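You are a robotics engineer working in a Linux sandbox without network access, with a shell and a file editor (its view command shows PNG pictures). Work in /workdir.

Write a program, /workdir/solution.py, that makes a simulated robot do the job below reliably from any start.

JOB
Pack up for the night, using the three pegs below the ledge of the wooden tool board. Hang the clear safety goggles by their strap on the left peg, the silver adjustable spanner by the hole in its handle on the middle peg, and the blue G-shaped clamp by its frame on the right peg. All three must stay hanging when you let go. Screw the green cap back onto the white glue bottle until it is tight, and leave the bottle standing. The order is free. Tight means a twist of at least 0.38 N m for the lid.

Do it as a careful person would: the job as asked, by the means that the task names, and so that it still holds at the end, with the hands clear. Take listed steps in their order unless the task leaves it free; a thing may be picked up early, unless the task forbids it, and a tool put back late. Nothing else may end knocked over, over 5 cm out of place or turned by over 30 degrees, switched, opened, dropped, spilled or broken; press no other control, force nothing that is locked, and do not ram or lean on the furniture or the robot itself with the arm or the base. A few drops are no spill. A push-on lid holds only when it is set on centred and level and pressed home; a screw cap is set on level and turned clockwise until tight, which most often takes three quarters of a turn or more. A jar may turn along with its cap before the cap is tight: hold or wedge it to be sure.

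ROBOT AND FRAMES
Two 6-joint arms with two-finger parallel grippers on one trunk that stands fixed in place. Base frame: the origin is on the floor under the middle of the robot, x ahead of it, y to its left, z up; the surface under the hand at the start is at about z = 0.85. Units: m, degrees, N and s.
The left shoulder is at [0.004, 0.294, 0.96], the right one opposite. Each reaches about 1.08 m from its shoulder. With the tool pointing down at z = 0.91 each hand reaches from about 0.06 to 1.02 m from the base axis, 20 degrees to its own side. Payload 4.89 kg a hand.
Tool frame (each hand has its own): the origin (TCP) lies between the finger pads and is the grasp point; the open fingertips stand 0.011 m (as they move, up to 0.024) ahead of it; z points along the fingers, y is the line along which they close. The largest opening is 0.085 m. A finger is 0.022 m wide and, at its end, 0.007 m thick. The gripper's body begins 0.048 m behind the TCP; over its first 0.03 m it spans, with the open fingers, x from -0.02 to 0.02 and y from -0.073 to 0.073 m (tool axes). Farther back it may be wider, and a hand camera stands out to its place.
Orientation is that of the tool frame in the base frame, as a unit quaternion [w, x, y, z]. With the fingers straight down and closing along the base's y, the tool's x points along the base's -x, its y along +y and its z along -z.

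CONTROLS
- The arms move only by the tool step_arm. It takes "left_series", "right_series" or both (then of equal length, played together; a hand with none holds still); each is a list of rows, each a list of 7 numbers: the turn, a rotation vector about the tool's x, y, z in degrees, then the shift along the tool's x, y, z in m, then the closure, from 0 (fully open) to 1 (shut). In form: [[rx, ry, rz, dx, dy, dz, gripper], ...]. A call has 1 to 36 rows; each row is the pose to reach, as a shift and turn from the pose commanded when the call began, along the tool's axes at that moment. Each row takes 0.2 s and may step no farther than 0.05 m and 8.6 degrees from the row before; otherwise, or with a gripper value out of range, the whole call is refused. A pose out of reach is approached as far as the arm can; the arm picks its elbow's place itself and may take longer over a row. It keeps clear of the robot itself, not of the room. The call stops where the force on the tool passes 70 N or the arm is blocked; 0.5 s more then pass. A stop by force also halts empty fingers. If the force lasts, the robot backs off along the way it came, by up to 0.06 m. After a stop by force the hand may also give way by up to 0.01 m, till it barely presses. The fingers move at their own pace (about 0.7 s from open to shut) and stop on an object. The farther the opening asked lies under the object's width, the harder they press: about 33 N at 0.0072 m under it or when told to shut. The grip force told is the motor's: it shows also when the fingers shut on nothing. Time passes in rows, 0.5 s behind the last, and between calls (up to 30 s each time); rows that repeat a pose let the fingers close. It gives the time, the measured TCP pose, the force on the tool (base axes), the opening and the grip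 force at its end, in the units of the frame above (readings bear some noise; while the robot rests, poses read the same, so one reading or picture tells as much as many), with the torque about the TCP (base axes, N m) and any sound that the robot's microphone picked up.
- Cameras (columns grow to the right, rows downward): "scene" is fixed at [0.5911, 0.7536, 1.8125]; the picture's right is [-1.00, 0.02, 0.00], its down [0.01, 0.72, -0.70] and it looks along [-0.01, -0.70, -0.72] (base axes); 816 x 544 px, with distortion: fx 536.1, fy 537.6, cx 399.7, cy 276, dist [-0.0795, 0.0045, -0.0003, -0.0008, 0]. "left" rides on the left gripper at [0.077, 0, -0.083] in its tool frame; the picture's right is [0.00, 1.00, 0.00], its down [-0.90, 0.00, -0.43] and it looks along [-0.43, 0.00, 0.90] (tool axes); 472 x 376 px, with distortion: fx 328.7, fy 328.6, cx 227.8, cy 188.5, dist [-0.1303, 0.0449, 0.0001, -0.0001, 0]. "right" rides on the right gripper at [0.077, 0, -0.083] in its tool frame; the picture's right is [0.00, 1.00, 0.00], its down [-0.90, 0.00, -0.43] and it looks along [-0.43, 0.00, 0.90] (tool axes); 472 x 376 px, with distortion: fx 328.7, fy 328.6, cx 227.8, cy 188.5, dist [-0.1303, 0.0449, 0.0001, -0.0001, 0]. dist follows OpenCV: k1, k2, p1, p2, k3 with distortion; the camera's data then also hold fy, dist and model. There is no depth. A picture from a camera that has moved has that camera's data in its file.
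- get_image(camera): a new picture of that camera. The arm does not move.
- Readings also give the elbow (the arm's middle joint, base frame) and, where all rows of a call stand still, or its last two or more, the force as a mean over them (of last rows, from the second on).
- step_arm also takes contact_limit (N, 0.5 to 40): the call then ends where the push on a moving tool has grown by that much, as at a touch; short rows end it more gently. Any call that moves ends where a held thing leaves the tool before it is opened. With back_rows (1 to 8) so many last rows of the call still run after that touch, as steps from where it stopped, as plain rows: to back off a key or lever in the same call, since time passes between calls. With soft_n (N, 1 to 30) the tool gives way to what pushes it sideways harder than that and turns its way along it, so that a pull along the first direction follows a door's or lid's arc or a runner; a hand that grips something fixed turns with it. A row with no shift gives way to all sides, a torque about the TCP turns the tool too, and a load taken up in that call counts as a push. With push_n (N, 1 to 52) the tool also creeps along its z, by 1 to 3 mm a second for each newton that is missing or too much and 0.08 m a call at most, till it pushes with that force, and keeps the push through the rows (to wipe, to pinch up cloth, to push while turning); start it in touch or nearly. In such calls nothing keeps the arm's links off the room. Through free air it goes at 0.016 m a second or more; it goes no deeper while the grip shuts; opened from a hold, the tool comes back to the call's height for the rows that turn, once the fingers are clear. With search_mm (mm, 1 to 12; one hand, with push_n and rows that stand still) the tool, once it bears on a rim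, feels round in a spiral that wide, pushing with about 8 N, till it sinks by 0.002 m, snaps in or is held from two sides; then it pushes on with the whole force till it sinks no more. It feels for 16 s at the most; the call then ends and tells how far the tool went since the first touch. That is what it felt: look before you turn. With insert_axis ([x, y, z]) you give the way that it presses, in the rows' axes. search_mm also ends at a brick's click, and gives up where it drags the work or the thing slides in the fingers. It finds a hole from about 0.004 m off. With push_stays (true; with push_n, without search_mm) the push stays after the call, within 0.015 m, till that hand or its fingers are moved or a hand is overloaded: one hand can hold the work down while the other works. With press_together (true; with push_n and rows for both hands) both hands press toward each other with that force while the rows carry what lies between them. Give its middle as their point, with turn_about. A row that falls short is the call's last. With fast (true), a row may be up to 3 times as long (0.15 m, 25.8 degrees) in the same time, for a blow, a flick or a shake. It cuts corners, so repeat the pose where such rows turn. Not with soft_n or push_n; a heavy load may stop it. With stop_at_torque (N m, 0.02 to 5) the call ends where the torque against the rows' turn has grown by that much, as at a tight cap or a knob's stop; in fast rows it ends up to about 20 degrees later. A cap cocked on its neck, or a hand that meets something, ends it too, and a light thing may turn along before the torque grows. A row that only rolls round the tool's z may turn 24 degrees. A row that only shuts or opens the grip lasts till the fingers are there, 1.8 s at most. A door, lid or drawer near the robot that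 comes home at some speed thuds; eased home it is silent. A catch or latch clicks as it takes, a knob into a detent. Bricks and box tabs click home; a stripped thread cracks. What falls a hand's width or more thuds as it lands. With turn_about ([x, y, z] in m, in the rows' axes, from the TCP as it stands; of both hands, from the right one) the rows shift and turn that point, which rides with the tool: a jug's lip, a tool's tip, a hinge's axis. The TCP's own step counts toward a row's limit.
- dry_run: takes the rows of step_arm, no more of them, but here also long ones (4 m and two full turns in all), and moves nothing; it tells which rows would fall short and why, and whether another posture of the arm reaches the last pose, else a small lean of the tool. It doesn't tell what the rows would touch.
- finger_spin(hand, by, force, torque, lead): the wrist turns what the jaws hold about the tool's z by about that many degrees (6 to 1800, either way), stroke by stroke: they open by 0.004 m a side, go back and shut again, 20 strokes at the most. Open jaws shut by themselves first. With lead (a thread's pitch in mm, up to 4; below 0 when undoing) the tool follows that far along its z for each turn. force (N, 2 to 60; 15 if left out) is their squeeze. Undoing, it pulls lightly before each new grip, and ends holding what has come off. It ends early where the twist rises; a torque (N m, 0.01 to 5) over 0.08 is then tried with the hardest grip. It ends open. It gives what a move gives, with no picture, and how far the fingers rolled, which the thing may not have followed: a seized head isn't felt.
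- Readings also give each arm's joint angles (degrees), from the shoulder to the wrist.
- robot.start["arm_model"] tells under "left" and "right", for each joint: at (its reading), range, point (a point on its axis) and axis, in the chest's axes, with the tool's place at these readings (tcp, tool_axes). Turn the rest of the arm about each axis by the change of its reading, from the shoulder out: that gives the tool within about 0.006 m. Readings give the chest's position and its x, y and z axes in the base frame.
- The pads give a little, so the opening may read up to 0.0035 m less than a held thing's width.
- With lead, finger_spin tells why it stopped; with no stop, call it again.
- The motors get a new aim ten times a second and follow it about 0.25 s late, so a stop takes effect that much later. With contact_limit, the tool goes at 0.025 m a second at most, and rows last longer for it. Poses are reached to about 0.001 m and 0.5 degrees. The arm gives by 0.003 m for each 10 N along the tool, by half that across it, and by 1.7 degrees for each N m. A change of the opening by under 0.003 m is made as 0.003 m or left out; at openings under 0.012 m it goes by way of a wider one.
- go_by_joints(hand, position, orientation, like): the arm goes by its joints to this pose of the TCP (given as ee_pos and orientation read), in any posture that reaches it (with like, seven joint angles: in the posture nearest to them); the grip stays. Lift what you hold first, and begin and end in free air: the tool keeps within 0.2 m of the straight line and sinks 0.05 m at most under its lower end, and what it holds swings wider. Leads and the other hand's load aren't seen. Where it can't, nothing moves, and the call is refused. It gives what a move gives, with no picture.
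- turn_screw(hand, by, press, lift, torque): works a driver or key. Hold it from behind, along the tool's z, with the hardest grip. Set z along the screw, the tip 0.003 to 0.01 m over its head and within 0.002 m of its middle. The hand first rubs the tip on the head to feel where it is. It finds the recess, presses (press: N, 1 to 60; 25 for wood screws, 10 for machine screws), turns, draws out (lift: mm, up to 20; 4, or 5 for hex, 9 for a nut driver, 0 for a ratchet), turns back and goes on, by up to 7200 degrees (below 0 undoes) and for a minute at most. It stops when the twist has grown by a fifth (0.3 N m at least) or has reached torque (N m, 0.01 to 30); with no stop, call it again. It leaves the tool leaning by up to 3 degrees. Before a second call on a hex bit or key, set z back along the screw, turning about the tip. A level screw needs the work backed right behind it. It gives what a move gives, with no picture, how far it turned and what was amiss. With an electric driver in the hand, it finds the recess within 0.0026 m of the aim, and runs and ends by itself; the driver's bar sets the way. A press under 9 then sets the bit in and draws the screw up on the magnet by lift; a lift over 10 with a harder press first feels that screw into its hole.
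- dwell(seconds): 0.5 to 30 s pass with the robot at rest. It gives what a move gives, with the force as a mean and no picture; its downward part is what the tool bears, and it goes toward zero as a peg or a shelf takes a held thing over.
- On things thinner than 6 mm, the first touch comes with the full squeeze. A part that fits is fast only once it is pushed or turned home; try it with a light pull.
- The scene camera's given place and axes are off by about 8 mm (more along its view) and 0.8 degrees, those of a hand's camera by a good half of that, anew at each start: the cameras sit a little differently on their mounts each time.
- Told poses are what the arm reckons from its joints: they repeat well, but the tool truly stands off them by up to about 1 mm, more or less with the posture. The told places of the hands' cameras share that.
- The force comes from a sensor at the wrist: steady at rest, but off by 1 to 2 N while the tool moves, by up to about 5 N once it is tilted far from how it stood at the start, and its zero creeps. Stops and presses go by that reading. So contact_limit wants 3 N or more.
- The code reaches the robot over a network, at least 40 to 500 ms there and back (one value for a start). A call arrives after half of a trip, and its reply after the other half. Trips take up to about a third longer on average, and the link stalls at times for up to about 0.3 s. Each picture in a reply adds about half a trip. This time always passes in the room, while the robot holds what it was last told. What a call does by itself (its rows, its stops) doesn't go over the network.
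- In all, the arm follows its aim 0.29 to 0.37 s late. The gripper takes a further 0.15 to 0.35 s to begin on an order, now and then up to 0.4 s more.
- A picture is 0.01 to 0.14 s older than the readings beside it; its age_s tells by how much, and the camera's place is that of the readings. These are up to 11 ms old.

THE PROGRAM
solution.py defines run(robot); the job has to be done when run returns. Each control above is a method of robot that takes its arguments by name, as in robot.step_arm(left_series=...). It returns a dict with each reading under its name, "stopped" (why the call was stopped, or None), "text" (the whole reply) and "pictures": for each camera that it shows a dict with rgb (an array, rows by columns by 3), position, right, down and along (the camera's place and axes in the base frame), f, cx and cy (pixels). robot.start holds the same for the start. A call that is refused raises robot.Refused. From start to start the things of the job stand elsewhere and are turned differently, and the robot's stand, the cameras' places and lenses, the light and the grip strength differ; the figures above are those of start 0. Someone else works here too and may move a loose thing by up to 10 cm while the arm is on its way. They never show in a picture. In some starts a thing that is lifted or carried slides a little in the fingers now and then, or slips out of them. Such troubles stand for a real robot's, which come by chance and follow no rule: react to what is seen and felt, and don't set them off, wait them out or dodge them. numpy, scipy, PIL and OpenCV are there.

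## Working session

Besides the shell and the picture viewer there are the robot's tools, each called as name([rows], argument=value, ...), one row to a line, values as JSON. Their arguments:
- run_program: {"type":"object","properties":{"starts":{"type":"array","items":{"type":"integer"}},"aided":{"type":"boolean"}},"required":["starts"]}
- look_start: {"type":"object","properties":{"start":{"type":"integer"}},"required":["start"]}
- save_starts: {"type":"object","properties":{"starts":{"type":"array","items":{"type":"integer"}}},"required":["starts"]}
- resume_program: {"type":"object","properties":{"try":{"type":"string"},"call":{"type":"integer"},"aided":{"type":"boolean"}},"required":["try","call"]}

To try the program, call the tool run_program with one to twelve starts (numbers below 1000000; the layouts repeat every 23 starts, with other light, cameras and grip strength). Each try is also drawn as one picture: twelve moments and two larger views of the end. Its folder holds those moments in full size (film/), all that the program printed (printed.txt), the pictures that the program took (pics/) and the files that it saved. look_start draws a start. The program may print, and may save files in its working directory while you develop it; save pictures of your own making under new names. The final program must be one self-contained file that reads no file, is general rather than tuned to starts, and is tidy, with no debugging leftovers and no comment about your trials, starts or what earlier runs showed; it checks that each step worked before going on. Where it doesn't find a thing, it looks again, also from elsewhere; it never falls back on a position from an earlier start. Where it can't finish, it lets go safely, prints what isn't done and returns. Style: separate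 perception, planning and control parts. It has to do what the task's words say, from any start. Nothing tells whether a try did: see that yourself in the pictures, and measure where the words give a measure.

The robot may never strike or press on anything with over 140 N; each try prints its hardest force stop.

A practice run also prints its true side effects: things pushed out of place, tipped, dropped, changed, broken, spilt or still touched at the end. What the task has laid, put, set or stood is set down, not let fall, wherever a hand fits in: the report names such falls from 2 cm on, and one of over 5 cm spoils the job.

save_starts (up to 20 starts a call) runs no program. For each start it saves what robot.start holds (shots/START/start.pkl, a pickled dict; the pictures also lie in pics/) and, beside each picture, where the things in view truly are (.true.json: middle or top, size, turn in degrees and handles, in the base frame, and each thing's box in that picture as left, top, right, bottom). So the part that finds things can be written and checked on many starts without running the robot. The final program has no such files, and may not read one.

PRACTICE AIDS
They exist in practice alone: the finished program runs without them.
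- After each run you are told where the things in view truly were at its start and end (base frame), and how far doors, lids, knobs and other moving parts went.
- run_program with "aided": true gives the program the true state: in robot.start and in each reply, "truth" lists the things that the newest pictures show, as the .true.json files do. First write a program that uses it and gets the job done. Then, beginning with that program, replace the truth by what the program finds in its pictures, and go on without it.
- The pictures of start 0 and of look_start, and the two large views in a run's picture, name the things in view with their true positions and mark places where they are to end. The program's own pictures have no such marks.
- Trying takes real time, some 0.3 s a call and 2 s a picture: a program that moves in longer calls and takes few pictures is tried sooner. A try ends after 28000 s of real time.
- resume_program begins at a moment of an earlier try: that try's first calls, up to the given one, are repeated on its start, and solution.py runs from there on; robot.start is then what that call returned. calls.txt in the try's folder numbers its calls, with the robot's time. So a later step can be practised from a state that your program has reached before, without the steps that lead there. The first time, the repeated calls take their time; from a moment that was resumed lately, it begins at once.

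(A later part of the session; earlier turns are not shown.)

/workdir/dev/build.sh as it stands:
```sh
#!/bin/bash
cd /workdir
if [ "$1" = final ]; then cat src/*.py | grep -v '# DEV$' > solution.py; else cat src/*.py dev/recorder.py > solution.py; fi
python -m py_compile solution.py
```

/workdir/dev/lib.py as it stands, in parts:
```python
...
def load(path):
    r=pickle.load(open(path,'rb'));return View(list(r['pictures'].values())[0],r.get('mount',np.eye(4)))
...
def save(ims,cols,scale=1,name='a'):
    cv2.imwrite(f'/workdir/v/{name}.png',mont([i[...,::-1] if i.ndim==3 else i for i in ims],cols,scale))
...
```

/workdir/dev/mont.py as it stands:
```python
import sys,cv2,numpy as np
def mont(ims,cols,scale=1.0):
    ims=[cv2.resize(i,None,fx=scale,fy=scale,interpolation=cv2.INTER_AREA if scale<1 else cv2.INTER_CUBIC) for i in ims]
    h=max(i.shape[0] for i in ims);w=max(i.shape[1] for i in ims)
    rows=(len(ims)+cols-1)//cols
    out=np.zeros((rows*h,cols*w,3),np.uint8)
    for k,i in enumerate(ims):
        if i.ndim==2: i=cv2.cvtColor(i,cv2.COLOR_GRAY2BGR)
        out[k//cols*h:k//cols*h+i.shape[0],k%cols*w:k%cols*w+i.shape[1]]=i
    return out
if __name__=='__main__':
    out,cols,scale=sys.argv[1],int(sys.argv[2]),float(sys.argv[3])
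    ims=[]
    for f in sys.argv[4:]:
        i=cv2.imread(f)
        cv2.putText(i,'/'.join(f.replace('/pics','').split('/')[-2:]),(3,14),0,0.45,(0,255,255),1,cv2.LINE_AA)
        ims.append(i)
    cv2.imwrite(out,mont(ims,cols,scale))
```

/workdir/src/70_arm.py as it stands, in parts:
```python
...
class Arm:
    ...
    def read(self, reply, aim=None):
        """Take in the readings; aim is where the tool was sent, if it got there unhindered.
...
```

```bash
cd /workdir && for s in 2067 1899; do grep -E "turned|twist|eased|SETBACK|sound|closed" runs/049_start$s/log.txt | cut -c1-90; echo; done; dev/build.sh final && cp solution.py dev/final_v4.py && grep -nE "DEV|Recorder|open\(|pickle|truth" solution.py; python -m pyflakes solution.py 2>/dev/null; awk 'length>100' solution.py | wc -l; diff dev/final_v3.py solution.py | wc -l; tail -5 solution.py
```

```text
c79 t203 v27 turned 160.0000 False [-0.0007  0.0001 -0.0017]
c80 t206 v27 turned 253.5000 True [-0.0005  0.0007 -0.0028]
c83 t212 v27 SETBACK staged interruption
c93 t237 v27 twist 0.4200
c94 t238 v27 twist 0.5100
c95 t239 v27 twist 0.5600
c96 t241 v27 eased 0.3400
c107 t268 v28 closed 1.0000

c84 t223 v27 turned 160.1000 False [-0.0006 -0.0004 -0.0019]
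c85 t226 v27 turned 253.2000 True [-0.0004  0.0003 -0.0027]
c88 t232 v27 SETBACK staged interruption
c98 t256 v27 twist 0.4000
c99 t258 v27 twist 0.4900
c100 t259 v27 twist 0.5700
c101 t260 v27 eased 0.2200
c113 t290 v28 closed 1.0000

0
68


def run(robot):
    undone = Job(robot).carry_out()
    print("Not done: " + "; ".join(undone) if undone else "Done.")
```

run_program(starts=[3000,3024,3048,3072,3096,3120,3144,3168,3192,3216,3240,3264])

```text
start 3000: the program ran to its end; ended at 420 s after 203 calls; force stops 0; side effects: none; picture: runs/050_start3000/film.png
truly, at the start (base frame, m): g clamp middle [0.32, -0.38, 0.863], turned 43.0 degrees; adjustable spanner middle [0.329, -0.042, 0.858], turned 89.0 degrees; safety goggles middle [0.288, 0.277, 0.887], turned -63.0 degrees; glue bottle middle [0.43, -0.21, 0.934], turned -90.0 degrees
truly, at the end (base frame, m): g clamp middle [0.956, -0.256, 1.154], turned -96.0 degrees; adjustable spanner middle [0.95, 0.001, 1.132], turned 146.0 degrees; middle peg top [0.96, 0.0, 1.229], turned -90.0 degrees; safety goggles middle [0.949, 0.251, 1.151], turned -106.0 degrees; glue bottle middle [0.428, -0.21, 0.934], turned -91.0 degrees; lid middle [0.428, -0.21, 1.014], turned -30.0 degrees; drill feed lever middle [0.674, 0.672, 1.376], turned to -0.0 degrees (shut 0.0, open 100.0); dowelled rail middle [0.57, 0.38, 0.87], turned -90.0 degrees; drill guard middle [0.602, 0.752, 1.189], turned to 0.0 degrees (shut 0.0, open 100.0); oak rail middle [0.52, -0.45, 0.865], turned -97.0 degrees; drill chuck middle [0.65, 0.75, 1.192], turned to 0.0 degrees (shut 0.0, open 360.0); drill quill middle [0.65, 0.75, 1.284], slid to -0.0 (shut 0.0, open 0.06); glue brush middle [0.62, -0.43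, 0.857], turned -90.0 degrees; glue pot middle [0.7, -0.39, 0.873], turned -90.0 degrees; walnut board middle [0.55, -0.19, 0.861], turned -82.0 degrees; wooden mallet middle [0.7, 0.36, 0.88], turned -87.0 degrees
truly, parts that move: right dowel slides from 0 (shut) to 14 (open) mm: 0 at the start, 0 to 0 on the way, 0 at the end; left dowel slides from 0 (shut) to 14 (open) mm: 0 at the start, 0 to 0 on the way, 0 at the end; drill feed lever turns from 0 (shut) to 100 (open) degrees: -0 at the start, -0 to -0 on the way, -0 at the end; drill guard turns from 0 (shut) to 100 (open) degrees: 0 at the start, 0 to 0 on the way, 0 at the end; drill chuck turns from 0 (shut) to 360 (open) degrees: 0 at the start, 0 to 0 on the way, 0 at the end; drill quill slides from 0 (shut) to 60 (open) mm: -0 at the start, -0 to -0 on the way, -0 at the end
The cap is tightened to 0.57 N m.
Done.

start 3024: the program ran to its end; ended at 434 s after 221 calls; force stops 0; side effects: none; picture: runs/050_start3024/film.png
truly, at the start (base frame, m): g clamp middle [0.4, -0.35, 0.863], turned -90.0 degrees; right peg top [1.01, -0.25, 1.229], turned -90.0 degrees; adjustable spanner middle [0.439, -0.007, 0.858], turned -92.0 degrees; middle peg top [1.01, 0.0, 1.229], turned -90.0 degrees; safety goggles middle [0.314, 0.314, 0.887], turned 90.0 degrees; left peg top [1.01, 0.25, 1.229], turned -90.0 degrees; glue bottle middle [0.407, -0.2, 0.934], turned -80.0 degrees; lid middle [0.33, -0.2, 0.858], turned -90.0 degrees
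truly, at the end (base frame, m): g clamp middle [1.007, -0.256, 1.154], turned -103.0 degrees; right peg top [1.01, -0.25, 1.229], turned -90.0 degrees; adjustable spanner middle [0.998, 0.0, 1.132], turned -157.0 degrees; middle peg top [1.01, 0.0, 1.229], turned -90.0 degrees; safety goggles middle [1.001, 0.252, 1.152], turned -104.0 degrees; left peg top [1.01, 0.25, 1.229], turned -90.0 degrees; glue bottle middle [0.453, -0.201, 0.934], turned -80.0 degrees; lid middle [0.453, -0.201, 1.014], turned -130.0 degrees; oak rail middle [0.57, -0.45, 0.865], turned -97.0 degrees; drill feed lever middle [0.724, 0.672, 1.376], turned to -0.0 degrees (shut 0.0, open 100.0); dowelled rail middle [0.62, 0.38, 0.87], turned -90.0 degrees; drill guard middle [0.652, 0.752, 1.189], turned to 0.0 degrees (shut 0.0, open 100.0); drill quill middle [0.7, 0.75, 1.284], slid to -0.0 (shut 0.0, open 0.06); drill chuck middle [0.7, 0.75, 1.192], turned to 0.0 degrees (shut 0.0, open 360.0); glue brush middle [0.67, -0.43, 0.857], turned -90.0 degrees; walnut offcut middle [0.38, 0.57, 0.862], turned -90.0 degrees
truly, parts that move: right dowel slides from 0 (shut) to 14 (open) mm: 0 at the start, 0 to 0 on the way, 0 at the end; left dowel slides from 0 (shut) to 14 (open) mm: 0 at the start, 0 to 0 on the way, 0 at the end; drill stop button slides from 0 (shut) to 4 (open) mm: -0 at the start, -0 to -0 on the way, -0 at the end; drill feed lever turns from 0 (shut) to 100 (open) degrees: -0 at the start, -0 to -0 on the way, -0 at the end; drill guard turns from 0 (shut) to 100 (open) degrees: 0 at the start, 0 to 0 on the way, 0 at the end; drill start button slides from 0 (shut) to 4 (open) mm: -0 at the start, -0 to -0 on the way, -0 at the end; drill quill slides from 0 (shut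) to 60 (open) mm: -0 at the start, -0 to -0 on the way, -0 at the end; drill chuck turns from 0 (shut) to 360 (open) degrees: 0 at the start, 0 to 0 on the way, 0 at the end
The cap is tightened to 0.56 N m.
Done.

start 3048: the program ran to its end; ended at 420 s after 203 calls; force stops 0; side effects: none; picture: runs/050_start3048/film.png
truly, at the start (base frame, m): g clamp middle [0.354, -0.36, 0.863], turned 133.0 degrees; adjustable spanner middle [0.437, 0.009, 0.858], turned -115.0 degrees; safety goggles middle [0.339, 0.291, 0.887], turned -97.0 degrees; glue bottle middle [0.478, -0.209, 0.934], turned -169.0 degrees; lid middle [0.33, -0.15, 0.858], turned -90.0 degrees
truly, at the end (base frame, m): g clamp middle [1.007, -0.207, 1.154], turned -93.0 degrees; adjustable spanner middle [0.998, 0.051, 1.132], turned 163.0 degrees; middle peg top [1.01, 0.05, 1.229], turned -90.0 degrees; safety goggles middle [1.001, 0.299, 1.151], turned -95.0 degrees; glue bottle middle [0.478, -0.209, 0.934], turned -170.0 degrees; lid middle [0.478, -0.209, 1.014], turned 83.0 degrees; right dowel middle [0.62, 0.36, 0.898], slid to 0.0 (shut 0.0, open 0.014); oak rail middle [0.57, -0.4, 0.865], turned -97.0 degrees; dowelled rail middle [0.62, 0.43, 0.87], turned -90.0 degrees; glue brush middle [0.67, -0.38, 0.857], turned -90.0 degrees; wood shaving middle [0.54, -0.6, 0.852], turned -128.0 degrees
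truly, parts that move: right dowel slides from 0 (shut) to 14 (open) mm: 0 at the start, 0 to 0 on the way, 0 at the end; left dowel slides from 0 (shut) to 14 (open) mm: 0 at the start, 0 to 0 on the way, 0 at the end; right bench drawer slides from 0 (shut) to 360 (open) mm: 0 at the start, 0 to 0 on the way, 0 at the end
The cap is tightened to 0.54 N m.
Done.

start 3072: the program ran to its end; ended at 551 s after 248 calls; force stops 0; side effects: none; picture: runs/050_start3072/film.png
truly, at the start (base frame, m): g clamp middle [0.421, -0.412, 0.863], turned 122.0 degrees; right peg top [1.01, -0.3, 1.229], turned -90.0 degrees; adjustable spanner middle [0.447, -0.078, 0.858], turned -90.0 degrees; middle peg top [1.01, -0.05, 1.229], turned -90.0 degrees; safety goggles middle [0.4, 0.249, 0.887], turned -20.0 degrees; left peg top [1.01, 0.2, 1.229], turned -90.0 degrees; glue bottle middle [0.337, -0.08, 0.934], turned 56.0 degrees
truly, at the end (base frame, m): g clamp middle [1.007, -0.305, 1.154], turned -98.0 degrees; right peg top [1.01, -0.3, 1.229], turned -90.0 degrees; adjustable spanner middle [1.002, -0.049, 1.131], turned -174.0 degrees; middle peg top [1.01, -0.05, 1.229], turned -90.0 degrees; safety goggles middle [0.987, 0.2, 1.152], turned -91.0 degrees; left peg top [1.01, 0.2, 1.229], turned -90.0 degrees; drill feed lever middle [0.724, 0.622, 1.376], turned to -0.0 degrees (shut 0.0, open 100.0); left dowel middle [0.62, 0.4, 0.898], slid to 0.0 (shut 0.0, open 0.014); right dowel middle [0.62, 0.26, 0.898], slid to 0.0 (shut 0.0, open 0.014); oak rail middle [0.57, -0.5, 0.865], turned -97.0 degrees; dowelled rail middle [0.62, 0.33, 0.87], turned -90.0 degrees; walnut offcut middle [0.38, 0.52, 0.862], turned -90.0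 degrees; walnut board middle [0.6, -0.24, 0.861], turned -82.0 degrees; ash offcut middle [0.315, 0.49, 0.862], turned -60.0 degrees; glue brush middle [0.67, -0.48, 0.857], turned -90.0 degrees
truly, parts that move: right dowel slides from 0 (shut) to 14 (open) mm: 0 at the start, 0 to 0 on the way, 0 at the end; left dowel slides from 0 (shut) to 14 (open) mm: 0 at the start, 0 to 0 on the way, 0 at the end; drill feed lever turns from 0 (shut) to 100 (open) degrees: -0 at the start, -0 to -0 on the way, -0 at the end; middle bench drawer slides from 0 (shut) to 360 (open) mm: 0 at the start, 0 to 0 on the way, 0 at the end
Setback: the goggles slipped out of the fingers.
Setback: the goggles slipped out of the fingers.
The cap is tightened to 0.58 N m.
Done.

start 3096: the program ran to its end; ended at 522 s after 238 calls; force stops 0; side effects: none; picture: runs/050_start3096/film.png
truly, at the start (base frame, m): g clamp middle [0.398, -0.405, 0.863], turned -20.0 degrees; adjustable spanner middle [0.43, -0.02, 0.858], turned -90.0 degrees; safety goggles middle [0.349, 0.249, 0.887], turned 40.0 degrees; glue bottle middle [0.356, -0.033, 0.934], turned 3.0 degrees
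truly, at the end (base frame, m): g clamp middle [1.009, -0.206, 1.154], turned -96.0 degrees; adjustable spanner middle [0.997, 0.051, 1.132], turned -180.0 degrees; middle peg top [1.01, 0.05, 1.229], turned -90.0 degrees; safety goggles middle [1.001, 0.301, 1.151], turned -100.0 degrees; glue bottle middle [0.343, -0.032, 0.934], turned -1.0 degrees; right dowel middle [0.62, 0.36, 0.898], slid to 0.0 (shut 0.0, open 0.014); oak rail middle [0.57, -0.4, 0.865], turned -97.0 degrees; dowelled rail middle [0.62, 0.43, 0.87], turned -90.0 degrees; glue brush middle [0.67, -0.38, 0.857], turned -90.0 degrees; wood shaving middle [0.54, -0.6, 0.852], turned -128.0 degrees; lid middle [0.343, -0.032, 1.014], turned 178.0 degrees
truly, parts that move: right dowel slides from 0 (shut) to 14 (open) mm: 0 at the start, 0 to 0 on the way, 0 at the end; left dowel slides from 0 (shut) to 14 (open) mm: 0 at the start, 0 to 0 on the way, 0 at the end; middle bench drawer slides from 0 (shut) to 360 (open) mm: 0 at the start, 0 to 0 on the way, 0 at the end
The cap is tightened to 0.54 N m.
Done.

start 3120: the program ran to its end; ended at 465 s after 223 calls; force stops 0; side effects: none; picture: runs/050_start3120/film.png
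truly, at the start (base frame, m): g clamp middle [0.356, -0.391, 0.863], turned 106.0 degrees; adjustable spanner middle [0.348, -0.026, 0.858], turned 43.0 degrees; safety goggles middle [0.324, 0.248, 0.887], turned -70.0 degrees; glue bottle middle [0.43, -0.21, 0.934], turned -90.0 degrees; lid middle [0.28, -0.2, 0.858], turned -90.0 degrees
truly, at the end (base frame, m): g clamp middle [0.956, -0.256, 1.154], turned -100.0 degrees; adjustable spanner middle [0.949, 0.002, 1.132], turned 135.0 degrees; middle peg top [0.96, 0.0, 1.229], turned -90.0 degrees; safety goggles middle [0.949, 0.249, 1.151], turned -75.0 degrees; glue bottle middle [0.43, -0.211, 0.934], turned -87.0 degrees; lid middle [0.43, -0.211, 1.014], turned -31.0 degrees; drill feed lever middle [0.674, 0.672, 1.376], turned to -0.0 degrees (shut 0.0, open 100.0); oak rail middle [0.52, -0.45, 0.865], turned -97.0 degrees; dowelled rail middle [0.57, 0.38, 0.87], turned -90.0 degrees; drill guard middle [0.602, 0.752, 1.189], turned to 0.0 degrees (shut 0.0, open 100.0); drill quill middle [0.65, 0.75, 1.284], slid to -0.0 (shut 0.0, open 0.06); drill chuck middle [0.65, 0.75, 1.192], turned to 0.0 degrees (shut 0.0, open 360.0); glue brush middle [0.62, -0.43, 0.857], turned -90.0 degrees; glue pot middle [0.7, -0.39, 0.873], turned -90.0 degrees; walnut board middle [0.55, -0.19, 0.861], turned -82.0 degrees; wooden mallet middle [0.7, 0.36, 0.88], turned -87.0 degrees
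truly, parts that move: right dowel slides from 0 (shut) to 14 (open) mm: 0 at the start, 0 to 0 on the way, 0 at the end; left dowel slides from 0 (shut) to 14 (open) mm: 0 at the start, 0 to 0 on the way, 0 at the end; drill feed lever turns from 0 (shut) to 100 (open) degrees: -0 at the start, -0 to -0 on the way, -0 at the end; drill guard turns from 0 (shut) to 100 (open) degrees: 0 at the start, 0 to 0 on the way, 0 at the end; drill chuck turns from 0 (shut) to 360 (open) degrees: 0 at the start, 0 to 0 on the way, 0 at the end; drill quill slides from 0 (shut) to 60 (open) mm: -0 at the start, -0 to -0 on the way, -0 at the end
The cap is tightened to 0.60 N m.
Done.

start 3144: the program ran to its end; ended at 408 s after 205 calls; force stops 0; side effects: none; picture: runs/050_start3144/film.png
truly, at the start (base frame, m): g clamp middle [0.389, -0.427, 0.863], turned 69.0 degrees; right peg top [1.06, -0.3, 1.229], turned -90.0 degrees; adjustable spanner middle [0.402, -0.123, 0.858], turned 27.0 degrees; middle peg top [1.06, -0.05, 1.229], turned -90.0 degrees; safety goggles middle [0.373, 0.11, 0.887], turned -100.0 degrees; left peg top [1.06, 0.2, 1.229], turned -90.0 degrees; glue bottle middle [0.53, -0.26, 0.934], turned -90.0 degrees
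truly, at the end (base frame, m): g clamp middle [1.056, -0.305, 1.154], turned -101.0 degrees; right peg top [1.06, -0.3, 1.229], turned -90.0 degrees; adjustable spanner middle [1.05, -0.05, 1.132], turned -159.0 degrees; middle peg top [1.06, -0.05, 1.229], turned -90.0 degrees; safety goggles middle [1.048, 0.199, 1.151], turned -95.0 degrees; left peg top [1.06, 0.2, 1.229], turned -90.0 degrees; glue bottle middle [0.528, -0.26, 0.934], turned -90.0 degrees; lid middle [0.528, -0.26, 1.014], turned -34.0 degrees; drill guard middle [0.702, 0.702, 1.189], turned to 0.0 degrees (shut 0.0, open 100.0); drill feed lever middle [0.774, 0.622, 1.376], turned to -0.0 degrees (shut 0.0, open 100.0); drill quill middle [0.75, 0.7, 1.284], slid to -0.0 (shut 0.0, open 0.06); drill chuck middle [0.75, 0.7, 1.192], turned to 0.0 degrees (shut 0.0, open 360.0); oak rail middle [0.62, -0.5, 0.865], turned -97.0 degrees; walnut block middle [0.53, 0.58, 0.867], turned -96.0 degrees; dowelled rail middle [0.67, 0.33, 0.87], turned -90.0 degrees; walnut board middle [0.65, -0.24, 0.861], turned -82.0 degrees
truly, parts that move: right dowel slides from 0 (shut) to 14 (open) mm: 0 at the start, 0 to 0 on the way, 0 at the end; left dowel slides from 0 (shut) to 14 (open) mm: 0 at the start, 0 to 0 on the way, 0 at the end; drill feed lever turns from 0 (shut) to 100 (open) degrees: -0 at the start, -0 to -0 on the way, -0 at the end; drill guard turns from 0 (shut) to 100 (open) degrees: 0 at the start, 0 to 0 on the way, 0 at the end; drill chuck turns from 0 (shut) to 360 (open) degrees: 0 at the start, 0 to 0 on the way, 0 at the end; drill quill slides from 0 (shut) to 60 (open) mm: -0 at the start, -0 to -0 on the way, -0 at the end; left bench drawer slides from 0 (shut) to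 360 (open) mm: 0 at the start, 0 to 0 on the way, 0 at the end; middle bench drawer slides from 0 (shut) to 360 (open) mm: 0 at the start, 0 to 0 on the way, 0 at the end
The cap is tightened to 0.57 N m.
Done.

start 3168: the program ran to its end; ended at 484 s after 250 calls; force stops 0; side effects: none; picture: runs/050_start3168/film.png
truly, at the start (base frame, m): g clamp middle [0.468, -0.26, 0.863], turned 87.0 degrees; right peg top [1.06, -0.2, 1.229], turned -90.0 degrees; adjustable spanner middle [0.455, 0.0, 0.858], turned -90.0 degrees; middle peg top [1.06, 0.05, 1.229], turned -90.0 degrees; safety goggles middle [0.412, 0.319, 0.887], turned 53.0 degrees; left peg top [1.06, 0.3, 1.229], turned -90.0 degrees; glue bottle middle [0.531, -0.052, 0.934], turned -176.0 degrees; lid middle [0.38, -0.15, 0.858], turned -90.0 degrees
truly, at the end (base frame, m): g clamp middle [1.062, -0.207, 1.154], turned -103.0 degrees; right peg top [1.06, -0.2, 1.229], turned -90.0 degrees; adjustable spanner middle [1.052, 0.052, 1.131], turned 124.0 degrees; middle peg top [1.06, 0.05, 1.229], turned -90.0 degrees; safety goggles middle [1.043, 0.298, 1.152], turned -91.0 degrees; left peg top [1.06, 0.3, 1.229], turned -90.0 degrees; glue bottle middle [0.532, -0.052, 0.934], turned -175.0 degrees; right dowel middle [0.67, 0.36, 0.898], slid to 0.0 (shut 0.0, open 0.014); oak rail middle [0.62, -0.4, 0.865], turned -97.0 degrees; left dowel middle [0.67, 0.5, 0.898], slid to 0.0 (shut 0.0, open 0.014); dowelled rail middle [0.67, 0.43, 0.87], turned -90.0 degrees; ash offcut middle [0.365, 0.59, 0.862], turned -60.0 degrees; walnut offcut middle [0.43, 0.62, 0.862], turned -90.0 degrees; drill stop button middle [0.685, 0.784, 1.325], slid to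 -0.0 (shut 0.0, open 0.004); glue brush middle [0.72, -0.38, 0.857], turned -90.0 degrees; wood shaving middle [0.59, -0.6, 0.852], turned -128.0 degrees
truly, parts that move: right dowel slides from 0 (shut) to 14 (open) mm: 0 at the start, 0 to 0 on the way, 0 at the end; left dowel slides from 0 (shut) to 14 (open) mm: 0 at the start, 0 to 0 on the way, 0 at the end; drill stop button slides from 0 (shut) to 4 (open) mm: -0 at the start, -0 to -0 on the way, -0 at the end; drill feed lever turns from 0 (shut) to 100 (open) degrees: -0 at the start, -0 to -0 on the way, -0 at the end; drill guard turns from 0 (shut) to 100 (open) degrees: 0 at the start, 0 to 0 on the way, 0 at the end
Setback: the spanner's hole did not go onto the peg.
The cap is tightened to 0.59 N m.
Done.

start 3192: the program ran to its end; ended at 463 s after 242 calls; force stops 0; side effects: none; picture: runs/050_start3192/film.png
truly, at the start (base frame, m): g clamp middle [0.351, -0.459, 0.863], turned -48.0 degrees; right peg top [1.01, -0.3, 1.229], turned -90.0 degrees; adjustable spanner middle [0.408, -0.088, 0.858], turned 36.0 degrees; middle peg top [1.01, -0.05, 1.229], turned -90.0 degrees; safety goggles middle [0.338, 0.156, 0.887], turned -174.0 degrees; left peg top [1.01, 0.2, 1.229], turned -90.0 degrees; glue bottle middle [0.428, -0.256, 0.934], turned -106.0 degrees; lid middle [0.33, -0.25, 0.858], turned -90.0 degrees
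truly, at the end (base frame, m): g clamp middle [1.009, -0.306, 1.154], turned -94.0 degrees; right peg top [1.01, -0.3, 1.229], turned -90.0 degrees; adjustable spanner middle [1.001, -0.05, 1.131], turned -159.0 degrees; middle peg top [1.01, -0.05, 1.229], turned -90.0 degrees; safety goggles middle [0.979, 0.2, 1.153], turned -94.0 degrees; left peg top [1.01, 0.2, 1.229], turned -90.0 degrees; glue bottle middle [0.447, -0.256, 0.934], turned -107.0 degrees; lid middle [0.447, -0.256, 1.014], turned -120.0 degrees; drill feed lever middle [0.724, 0.622, 1.376], turned to -0.0 degrees (shut 0.0, open 100.0); drill chuck middle [0.7, 0.7, 1.192], turned to 0.0 degrees (shut 0.0, open 360.0); drill quill middle [0.7, 0.7, 1.284], slid to -0.0 (shut 0.0, open 0.06); oak rail middle [0.57, -0.5, 0.865], turned -97.0 degrees; dowelled rail middle [0.62, 0.33, 0.87], turned -90.0 degrees; walnut offcut middle [0.38, 0.52, 0.862], turned -90.0 degrees; walnut block middle [0.48, 0.58, 0.867], turned -96.0 degrees; ash offcut middle [0.315, 0.49, 0.862], turned -60.0 degrees
truly, parts that move: right dowel slides from 0 (shut) to 14 (open) mm: 0 at the start, 0 to 0 on the way, 0 at the end; left dowel slides from 0 (shut) to 14 (open) mm: 0 at the start, 0 to 0 on the way, 0 at the end; drill stop button slides from 0 (shut) to 4 (open) mm: -0 at the start, -0 to -0 on the way, -0 at the end; drill guard turns from 0 (shut) to 100 (open) degrees: 0 at the start, 0 to 0 on the way, 0 at the end; drill feed lever turns from 0 (shut) to 100 (open) degrees: -0 at the start, -0 to -0 on the way, -0 at the end; drill start button slides from 0 (shut) to 4 (open) mm: -0 at the start, -0 to -0 on the way, -0 at the end; drill chuck turns from 0 (shut) to 360 (open) degrees: 0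 at the start, 0 to 0 on the way, 0 at the end; drill quill slides from 0 (shut) to 60 (open) mm: -0 at the start, -0 to -0 on the way, -0 at the end
Setback: the spanner slipped out of the fingers.
The cap is tightened to 0.59 N m.
Done.

start 3216: the program ran to its end; ended at 441 s after 201 calls; force stops 0; side effects: none; picture: runs/050_start3216/film.png
truly, at the start (base frame, m): g clamp middle [0.36, -0.321, 0.863], turned 27.0 degrees; right peg top [1.01, -0.2, 1.229], turned -90.0 degrees; adjustable spanner middle [0.376, 0.05, 0.858], turned -72.0 degrees; middle peg top [1.01, 0.05, 1.229], turned -90.0 degrees; safety goggles middle [0.35, 0.324, 0.887], turned -121.0 degrees; left peg top [1.01, 0.3, 1.229], turned -90.0 degrees; glue bottle middle [0.473, -0.11, 0.934], turned 158.0 degrees; lid middle [0.33, -0.15, 0.858], turned -90.0 degrees
truly, at the end (base frame, m): g clamp middle [1.006, -0.206, 1.154], turned -98.0 degrees; right peg top [1.01, -0.2, 1.229], turned -90.0 degrees; adjustable spanner middle [0.998, 0.052, 1.132], turned 140.0 degrees; middle peg top [1.01, 0.05, 1.229], turned -90.0 degrees; safety goggles middle [1.004, 0.3, 1.15], turned -94.0 degrees; left peg top [1.01, 0.3, 1.229], turned -90.0 degrees; glue bottle middle [0.474, -0.111, 0.934], turned 157.0 degrees; lid middle [0.474, -0.111, 1.014], turned -31.0 degrees; right dowel middle [0.62, 0.36, 0.898], slid to 0.0 (shut 0.0, open 0.014); left dowel middle [0.62, 0.5, 0.898], slid to 0.0 (shut 0.0, open 0.014); oak rail middle [0.57, -0.4, 0.865], turned -97.0 degrees; dowelled rail middle [0.62, 0.43, 0.87], turned -90.0 degrees; glue brush middle [0.67, -0.38, 0.857], turned -90.0 degrees; drill feed lever middle [0.724, 0.722,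 1.376], turned to -0.0 degrees (shut 0.0, open 100.0); wood shaving middle [0.54, -0.6, 0.852], turned -128.0 degrees
truly, parts that move: right dowel slides from 0 (shut) to 14 (open) mm: 0 at the start, 0 to 0 on the way, 0 at the end; left dowel slides from 0 (shut) to 14 (open) mm: 0 at the start, 0 to 0 on the way, 0 at the end; drill feed lever turns from 0 (shut) to 100 (open) degrees: -0 at the start, -0 to -0 on the way, -0 at the end; middle bench drawer slides from 0 (shut) to 360 (open) mm: 0 at the start, 0 to 0 on the way, 0 at the end
The cap is tightened to 0.55 N m.
Done.

start 3240: the program ran to its end; ended at 460 s after 242 calls; force stops 0; side effects: none; picture: runs/050_start3240/film.png
truly, at the start (base frame, m): g clamp middle [0.388, -0.282, 0.863], turned -163.0 degrees; right peg top [1.06, -0.2, 1.229], turned -90.0 degrees; adjustable spanner middle [0.453, 0.034, 0.858], turned 1.0 degrees; middle peg top [1.06, 0.05, 1.229], turned -90.0 degrees; safety goggles middle [0.417, 0.253, 0.887], turned 87.0 degrees; left peg top [1.06, 0.3, 1.229], turned -90.0 degrees; glue bottle middle [0.497, -0.099, 0.934], turned 40.0 degrees
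truly, at the end (base frame, m): g clamp middle [1.056, -0.206, 1.154], turned -99.0 degrees; right peg top [1.06, -0.2, 1.229], turned -90.0 degrees; adjustable spanner middle [1.051, 0.052, 1.131], turned 145.0 degrees; middle peg top [1.06, 0.05, 1.229], turned -90.0 degrees; safety goggles middle [1.051, 0.302, 1.152], turned -104.0 degrees; left peg top [1.06, 0.3, 1.229], turned -90.0 degrees; glue bottle middle [0.497, -0.1, 0.934], turned 40.0 degrees; lid middle [0.497, -0.1, 1.014], turned -120.0 degrees; right dowel middle [0.67, 0.36, 0.898], slid to 0.0 (shut 0.0, open 0.014); oak rail middle [0.62, -0.4, 0.865], turned -97.0 degrees; left dowel middle [0.67, 0.5, 0.898], slid to 0.0 (shut 0.0, open 0.014); dowelled rail middle [0.67, 0.43, 0.87], turned -90.0 degrees; glue brush middle [0.72, -0.38, 0.857], turned -90.0 degrees; wood shaving middle [0.59, -0.6, 0.852], turned -128.0 degrees
truly, parts that move: right dowel slides from 0 (shut) to 14 (open) mm: 0 at the start, 0 to 0 on the way, 0 at the end; left dowel slides from 0 (shut) to 14 (open) mm: 0 at the start, 0 to 0 on the way, 0 at the end; middle bench drawer slides from 0 (shut) to 360 (open) mm: 0 at the start, 0 to 0 on the way, 0 at the end
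Setback: the spanner's hole did not go onto the peg.
The cap is tightened to 0.54 N m.
Done.

start 3264: the program ran to its end; ended at 459 s after 220 calls; force stops 0; side effects: none; picture: runs/050_start3264/film.png
truly, at the start (base frame, m): g clamp middle [0.337, -0.354, 0.863], turned 155.0 degrees; right peg top [1.01, -0.25, 1.229], turned -90.0 degrees; adjustable spanner middle [0.447, -0.008, 0.858], turned -66.0 degrees; middle peg top [1.01, 0.0, 1.229], turned -90.0 degrees; safety goggles middle [0.411, 0.253, 0.887], turned -14.0 degrees; left peg top [1.01, 0.25, 1.229], turned -90.0 degrees; glue bottle middle [0.396, -0.192, 0.934], turned -179.0 degrees
truly, at the end (base frame, m): g clamp middle [1.007, -0.256, 1.154], turned -100.0 degrees; right peg top [1.01, -0.25, 1.229], turned -90.0 degrees; adjustable spanner middle [0.999, 0.0, 1.132], turned -168.0 degrees; middle peg top [1.01, 0.0, 1.229], turned -90.0 degrees; safety goggles middle [1.003, 0.25, 1.151], turned -97.0 degrees; left peg top [1.01, 0.25, 1.229], turned -90.0 degrees; glue bottle middle [0.446, -0.196, 0.934], turned -179.0 degrees; lid middle [0.446, -0.196, 1.014], turned -113.0 degrees; oak rail middle [0.57, -0.45, 0.865], turned -97.0 degrees; drill feed lever middle [0.724, 0.672, 1.376], turned to -0.0 degrees (shut 0.0, open 100.0); dowelled rail middle [0.62, 0.38, 0.87], turned -90.0 degrees; drill guard middle [0.652, 0.752, 1.189], turned to 0.0 degrees (shut 0.0, open 100.0); drill quill middle [0.7, 0.75, 1.284], slid to -0.0 (shut 0.0, open 0.06); drill chuck middle [0.7, 0.75, 1.192], turned to 0.0 degrees (shut 0.0, open 360.0); glue brush middle [0.67, -0.43, 0.857], turned -90.0 degrees; ash offcut middle [0.315, 0.54, 0.862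], turned -60.0 degrees
truly, parts that move: right dowel slides from 0 (shut) to 14 (open) mm: 0 at the start, 0 to 0 on the way, 0 at the end; left dowel slides from 0 (shut) to 14 (open) mm: 0 at the start, 0 to 0 on the way, 0 at the end; drill feed lever turns from 0 (shut) to 100 (open) degrees: -0 at the start, -0 to -0 on the way, -0 at the end; drill guard turns from 0 (shut) to 100 (open) degrees: 0 at the start, 0 to 0 on the way, 0 at the end; drill chuck turns from 0 (shut) to 360 (open) degrees: 0 at the start, 0 to 0 on the way, 0 at the end; drill quill slides from 0 (shut) to 60 (open) mm: -0 at the start, -0 to -0 on the way, -0 at the end; middle bench drawer slides from 0 (shut) to 360 (open) mm: 0 at the start, 0 to 0 on the way, 0 at the end
The cap is tightened to 0.55 N m.
Done.
```

```bash
cd /workdir && python3 -c "
exec(open('dev/lib.py').read())
ims=[]
for s in (3072,3168):
    f=sorted(glob.glob(f'runs/050_start{s}/pics/*_right.png'))[-1]; ims.append(cv2.imread(f)[...,::-1])
for s in (3072,3192):
    best=None
    for f in sorted(glob.glob(f'runs/050_start{s}/pics/*_left.png')):
        j=json.load(open(f[:-4]+'.json'))
        p,a=j['position'],j['along']
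        if p[0]>0.6 and p[1]>0.1 and abs(a[2])<0.8: best=f; print(s,f[-12:],np.round(p,2),np.round(a,2))
    ims.append(cv2.imread(best)[...,::-1])
save(ims,2,1.3)
"; for s in 3168 3240; do ls runs/050_start$s/pics | grep png | tr '\n' ' '; echo; done
```

```text
3072 009_left.png [0.67 0.14 1.28] [ 0.98 -0.   -0.17]
3072 124_left.png [0.72 0.23 1.27] [ 0.91 -0.35 -0.23]
3072 127_left.png [0.85 0.21 1.29] [ 0.9  -0.36 -0.24]
3072 139_left.png [0.72 0.21 1.26] [ 0.88 -0.39 -0.26]
3192 008_left.png [0.67 0.14 1.28] [ 0.98 -0.01 -0.17]
3192 071_left.png [0.72 0.22 1.27] [ 0.92  0.33 -0.23]
3192 073_left.png [0.85 0.19 1.29] [ 0.9   0.36 -0.25]
3192 086_left.png [0.72 0.19 1.27] [ 0.88  0.38 -0.27]
000_left.png 000_right.png 000_scene.png 004_left.png 006_left.png 008_left.png 011_left.png 013_left.png 016_left.png 018_left.png 021_left.png 023_left.png 029_right.png 031_right.png 033_right.png 036_right.png 038_right.png 041_right.png 043_right.png 046_right.png 048_right.png 055_left.png 057_left.png 059_left.png 072_left.png 075_left.png 078_left.png 091_left.png 094_left.png 097_left.png 099_left.png 102_left.png 112_left.png 115_left.png 118_left.png 120_left.png 122_left.png 126_left.png 130_left.png 144_left.png 148_left.png 150_left.png 152_left.png 162_left.png 165_left.png 167_left.png 170_left.png 172_left.png 174_left.png 176_left.png 185_left.png 190_right.png 193_right.png 195_right.png 197_right.png 207_right.png 209_right.png 221_right.png 225_right.png 229_right.png 231_right.png 233_right.png 245_right.png 248_right.png 251_right.png 256_right.png 260_right.png 285_right.png 
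000_left.png 000_right.png 000_scene.png 004_left.png 006_left.png 008_left.png 011_left.png 013_left.png 016_left.png 018_left.png 021_left.png 023_left.png 029_right.png 031_right.png 033_right.png 036_right.png 038_right.png 041_right.png 043_right.png 046_right.png 048_right.png 055_left.png 057_left.png 059_left.png 072_left.png 075_left.png 078_left.png 091_left.png 094_left.png 097_left.png 099_left.png 101_left.png 113_left.png 115_left.png 117_left.png 119_left.png 122_left.png 125_left.png 141_left.png 144_left.png 146_left.png 148_left.png 160_left.png 162_left.png 164_left.png 166_left.png 168_left.png 171_left.png 179_left.png 185_right.png 187_right.png 189_right.png 199_right.png 201_right.png 213_right.png 217_right.png 220_right.png 222_right.png 224_right.png 236_right.png 239_right.png 242_right.png 247_right.png 251_right.png 276_right.png 
```

View /workdir/v/a.png

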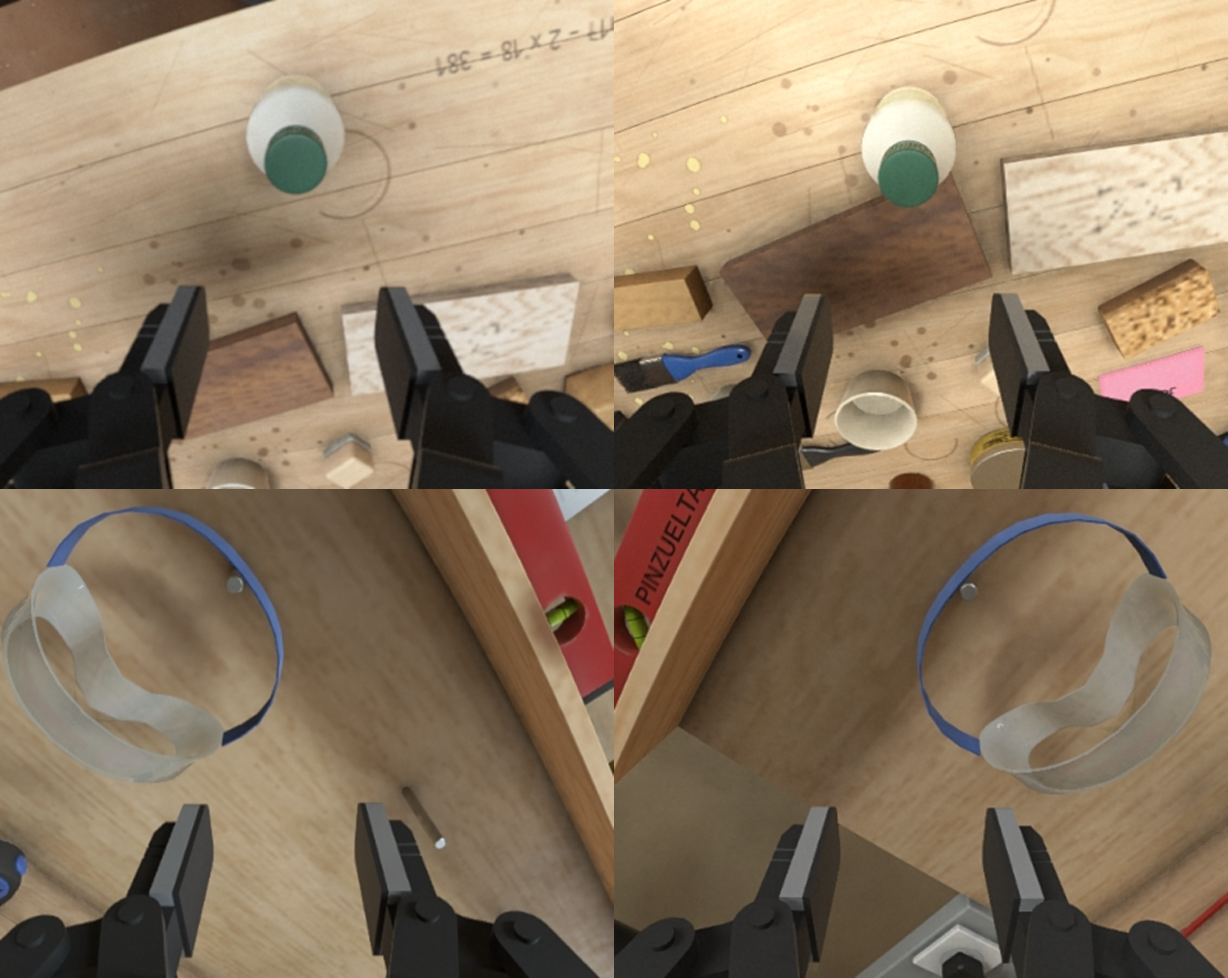

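```bash
cd /workdir && python3 -c "
exec(open('dev/lib.py').read())
ims=[]
for s,ks in ((3168,(118,120,122,126)),(3240,(117,119,122,125))):
    for k in ks:
        im=cv2.imread(f'runs/050_start{s}/pics/{k:03d}_left.png')[...,::-1]
        j=json.load(open(f'runs/050_start{s}/pics/{k:03d}_left.json')); print(s,k,np.round(j['position'],4))
        ims.append(im)
save(ims,4,0.9)
"; grep -n "PEG_LENGTH\|PEG_RISE =" src/*.py | head; grep -n "HANDLING = " -A12 src/60_planning.py; grep -n "def spanner_unmoved" -A25 src/40_measure.py; python3 -c "
import json
for o in json.load(open('/workdir/shots/0/pics/000_scene.true.json'))['things']:
    if 'peg' in o['name']: print(o)"
```

```text
3168 118 [0.9109 0.086  1.2674]
3168 120 [0.9127 0.0302 1.2686]
3168 122 [0.9308 0.0578 1.2654]
3168 126 [0.9386 0.0582 1.2642]
3240 117 [0.8928 0.0234 1.2462]
3240 119 [0.9115 0.0518 1.248 ]
3240 122 [0.9232 0.0507 1.2465]
3240 125 [0.8012 0.0527 1.2563]
src/38_pegs.py:3:PEG_RADIUS, PEG_RISE = 0.0045, 5.0          # the pegs rise by so many degrees towards their tips
140:HANDLING = {
141-    "goggles": Handling(0.034, (0.002, 0.012), 0, 0.034, (-0.022, 0, 0), pitch=-7),
142-    "spanner": Handling(0.04, (0.015, 0.026), 1, 0.03),
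143-    "clamp": Handling(0.046, (0.018, 0.027), 2, 0.038, (-0.02, -0.006, 0), pitch=-3, roll=-4),
144-    "cap": Handling(0.05, (0.026, 0.033), ground_gap=0.0013),
145-    "bottle": Handling(OPEN, (0.053, 0.063)),
146-}
147-
148-
149-def grasps(shape, mount):
150-    """The upright tool's poses in a thing's frame, best first, with the fingertips on the bench."""
151-    def on_bench(x_axis, point):
152-        height = fingertips(HANDLING[shape.name].opening) - shape.height
70:def spanner_unmoved(before, after, grasp, depth):
71-    """Whether the held spanner looks the same in two views: a swing changes what it mirrors.
72-
73-    What a peg hides that stands out of the hole by depth is left out.
74-    """
75-    ring = [arc((0, 0), radius, -110, 110) for radius in np.arange(0.009, 0.015, 0.0005)]
76-    handle = 0.001 * np.array(list(itertools.product(range(-50, -12), range(-8, 9))))
77-    points = apply(inverse(grasp), level(np.concatenate([*ring, handle])))
78-    peg = apply(after.tool @ inverse(grasp), np.outer(np.linspace(0, depth + 0.002, 12), Z))
79-    hidden = (cdist(after.project(apply(after.tool, points)), after.project(peg))
80-              < (PEG_RADIUS + 0.001) * after.K[0, 0] / after.depth(peg)).any(1)
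81-    looks = [view.sample(view.image(lightness), apply(view.tool, points[~hidden]))
82-             for view in (before, after)]
83-    return np.corrcoef(looks)[0, 1] > 0.72
84-
85-
86-def measure_peg(views, peg):
87-    """A peg's pose from close by."""
88-    pixels = []
89-    for view in views:
90-        expected = view.project(peg[:3, 3])
91-        radius = PEG_RADIUS * view.K[0, 0] / view.depth(peg[:3, 3])
92-        dots = [d for d in grey_dots(view, radius) if np.linalg.norm(d - expected) < 2 * radius]
93-        pixels.append(dots[0] if dots else expected)
94-    start = pose(peg[:3, :3], triangulate(views, pixels)[0])
95-    T, share = fit_outline(views, coolness, PEG_TIP, start, [0.003] * 3 + [0] * 3, (6, 3, 2))
{'name': 'right peg', 'top': [1.01, -0.2, 1.229], 'size': [0.01, 0.076], 'yaw': -90.0}
{'name': 'middle peg', 'top': [1.01, 0.05, 1.229], 'size': [0.01, 0.076], 'yaw': -90.0}
{'name': 'left peg', 'top': [1.01, 0.3, 1.229], 'size': [0.01, 0.076], 'yaw': -90.0}
```

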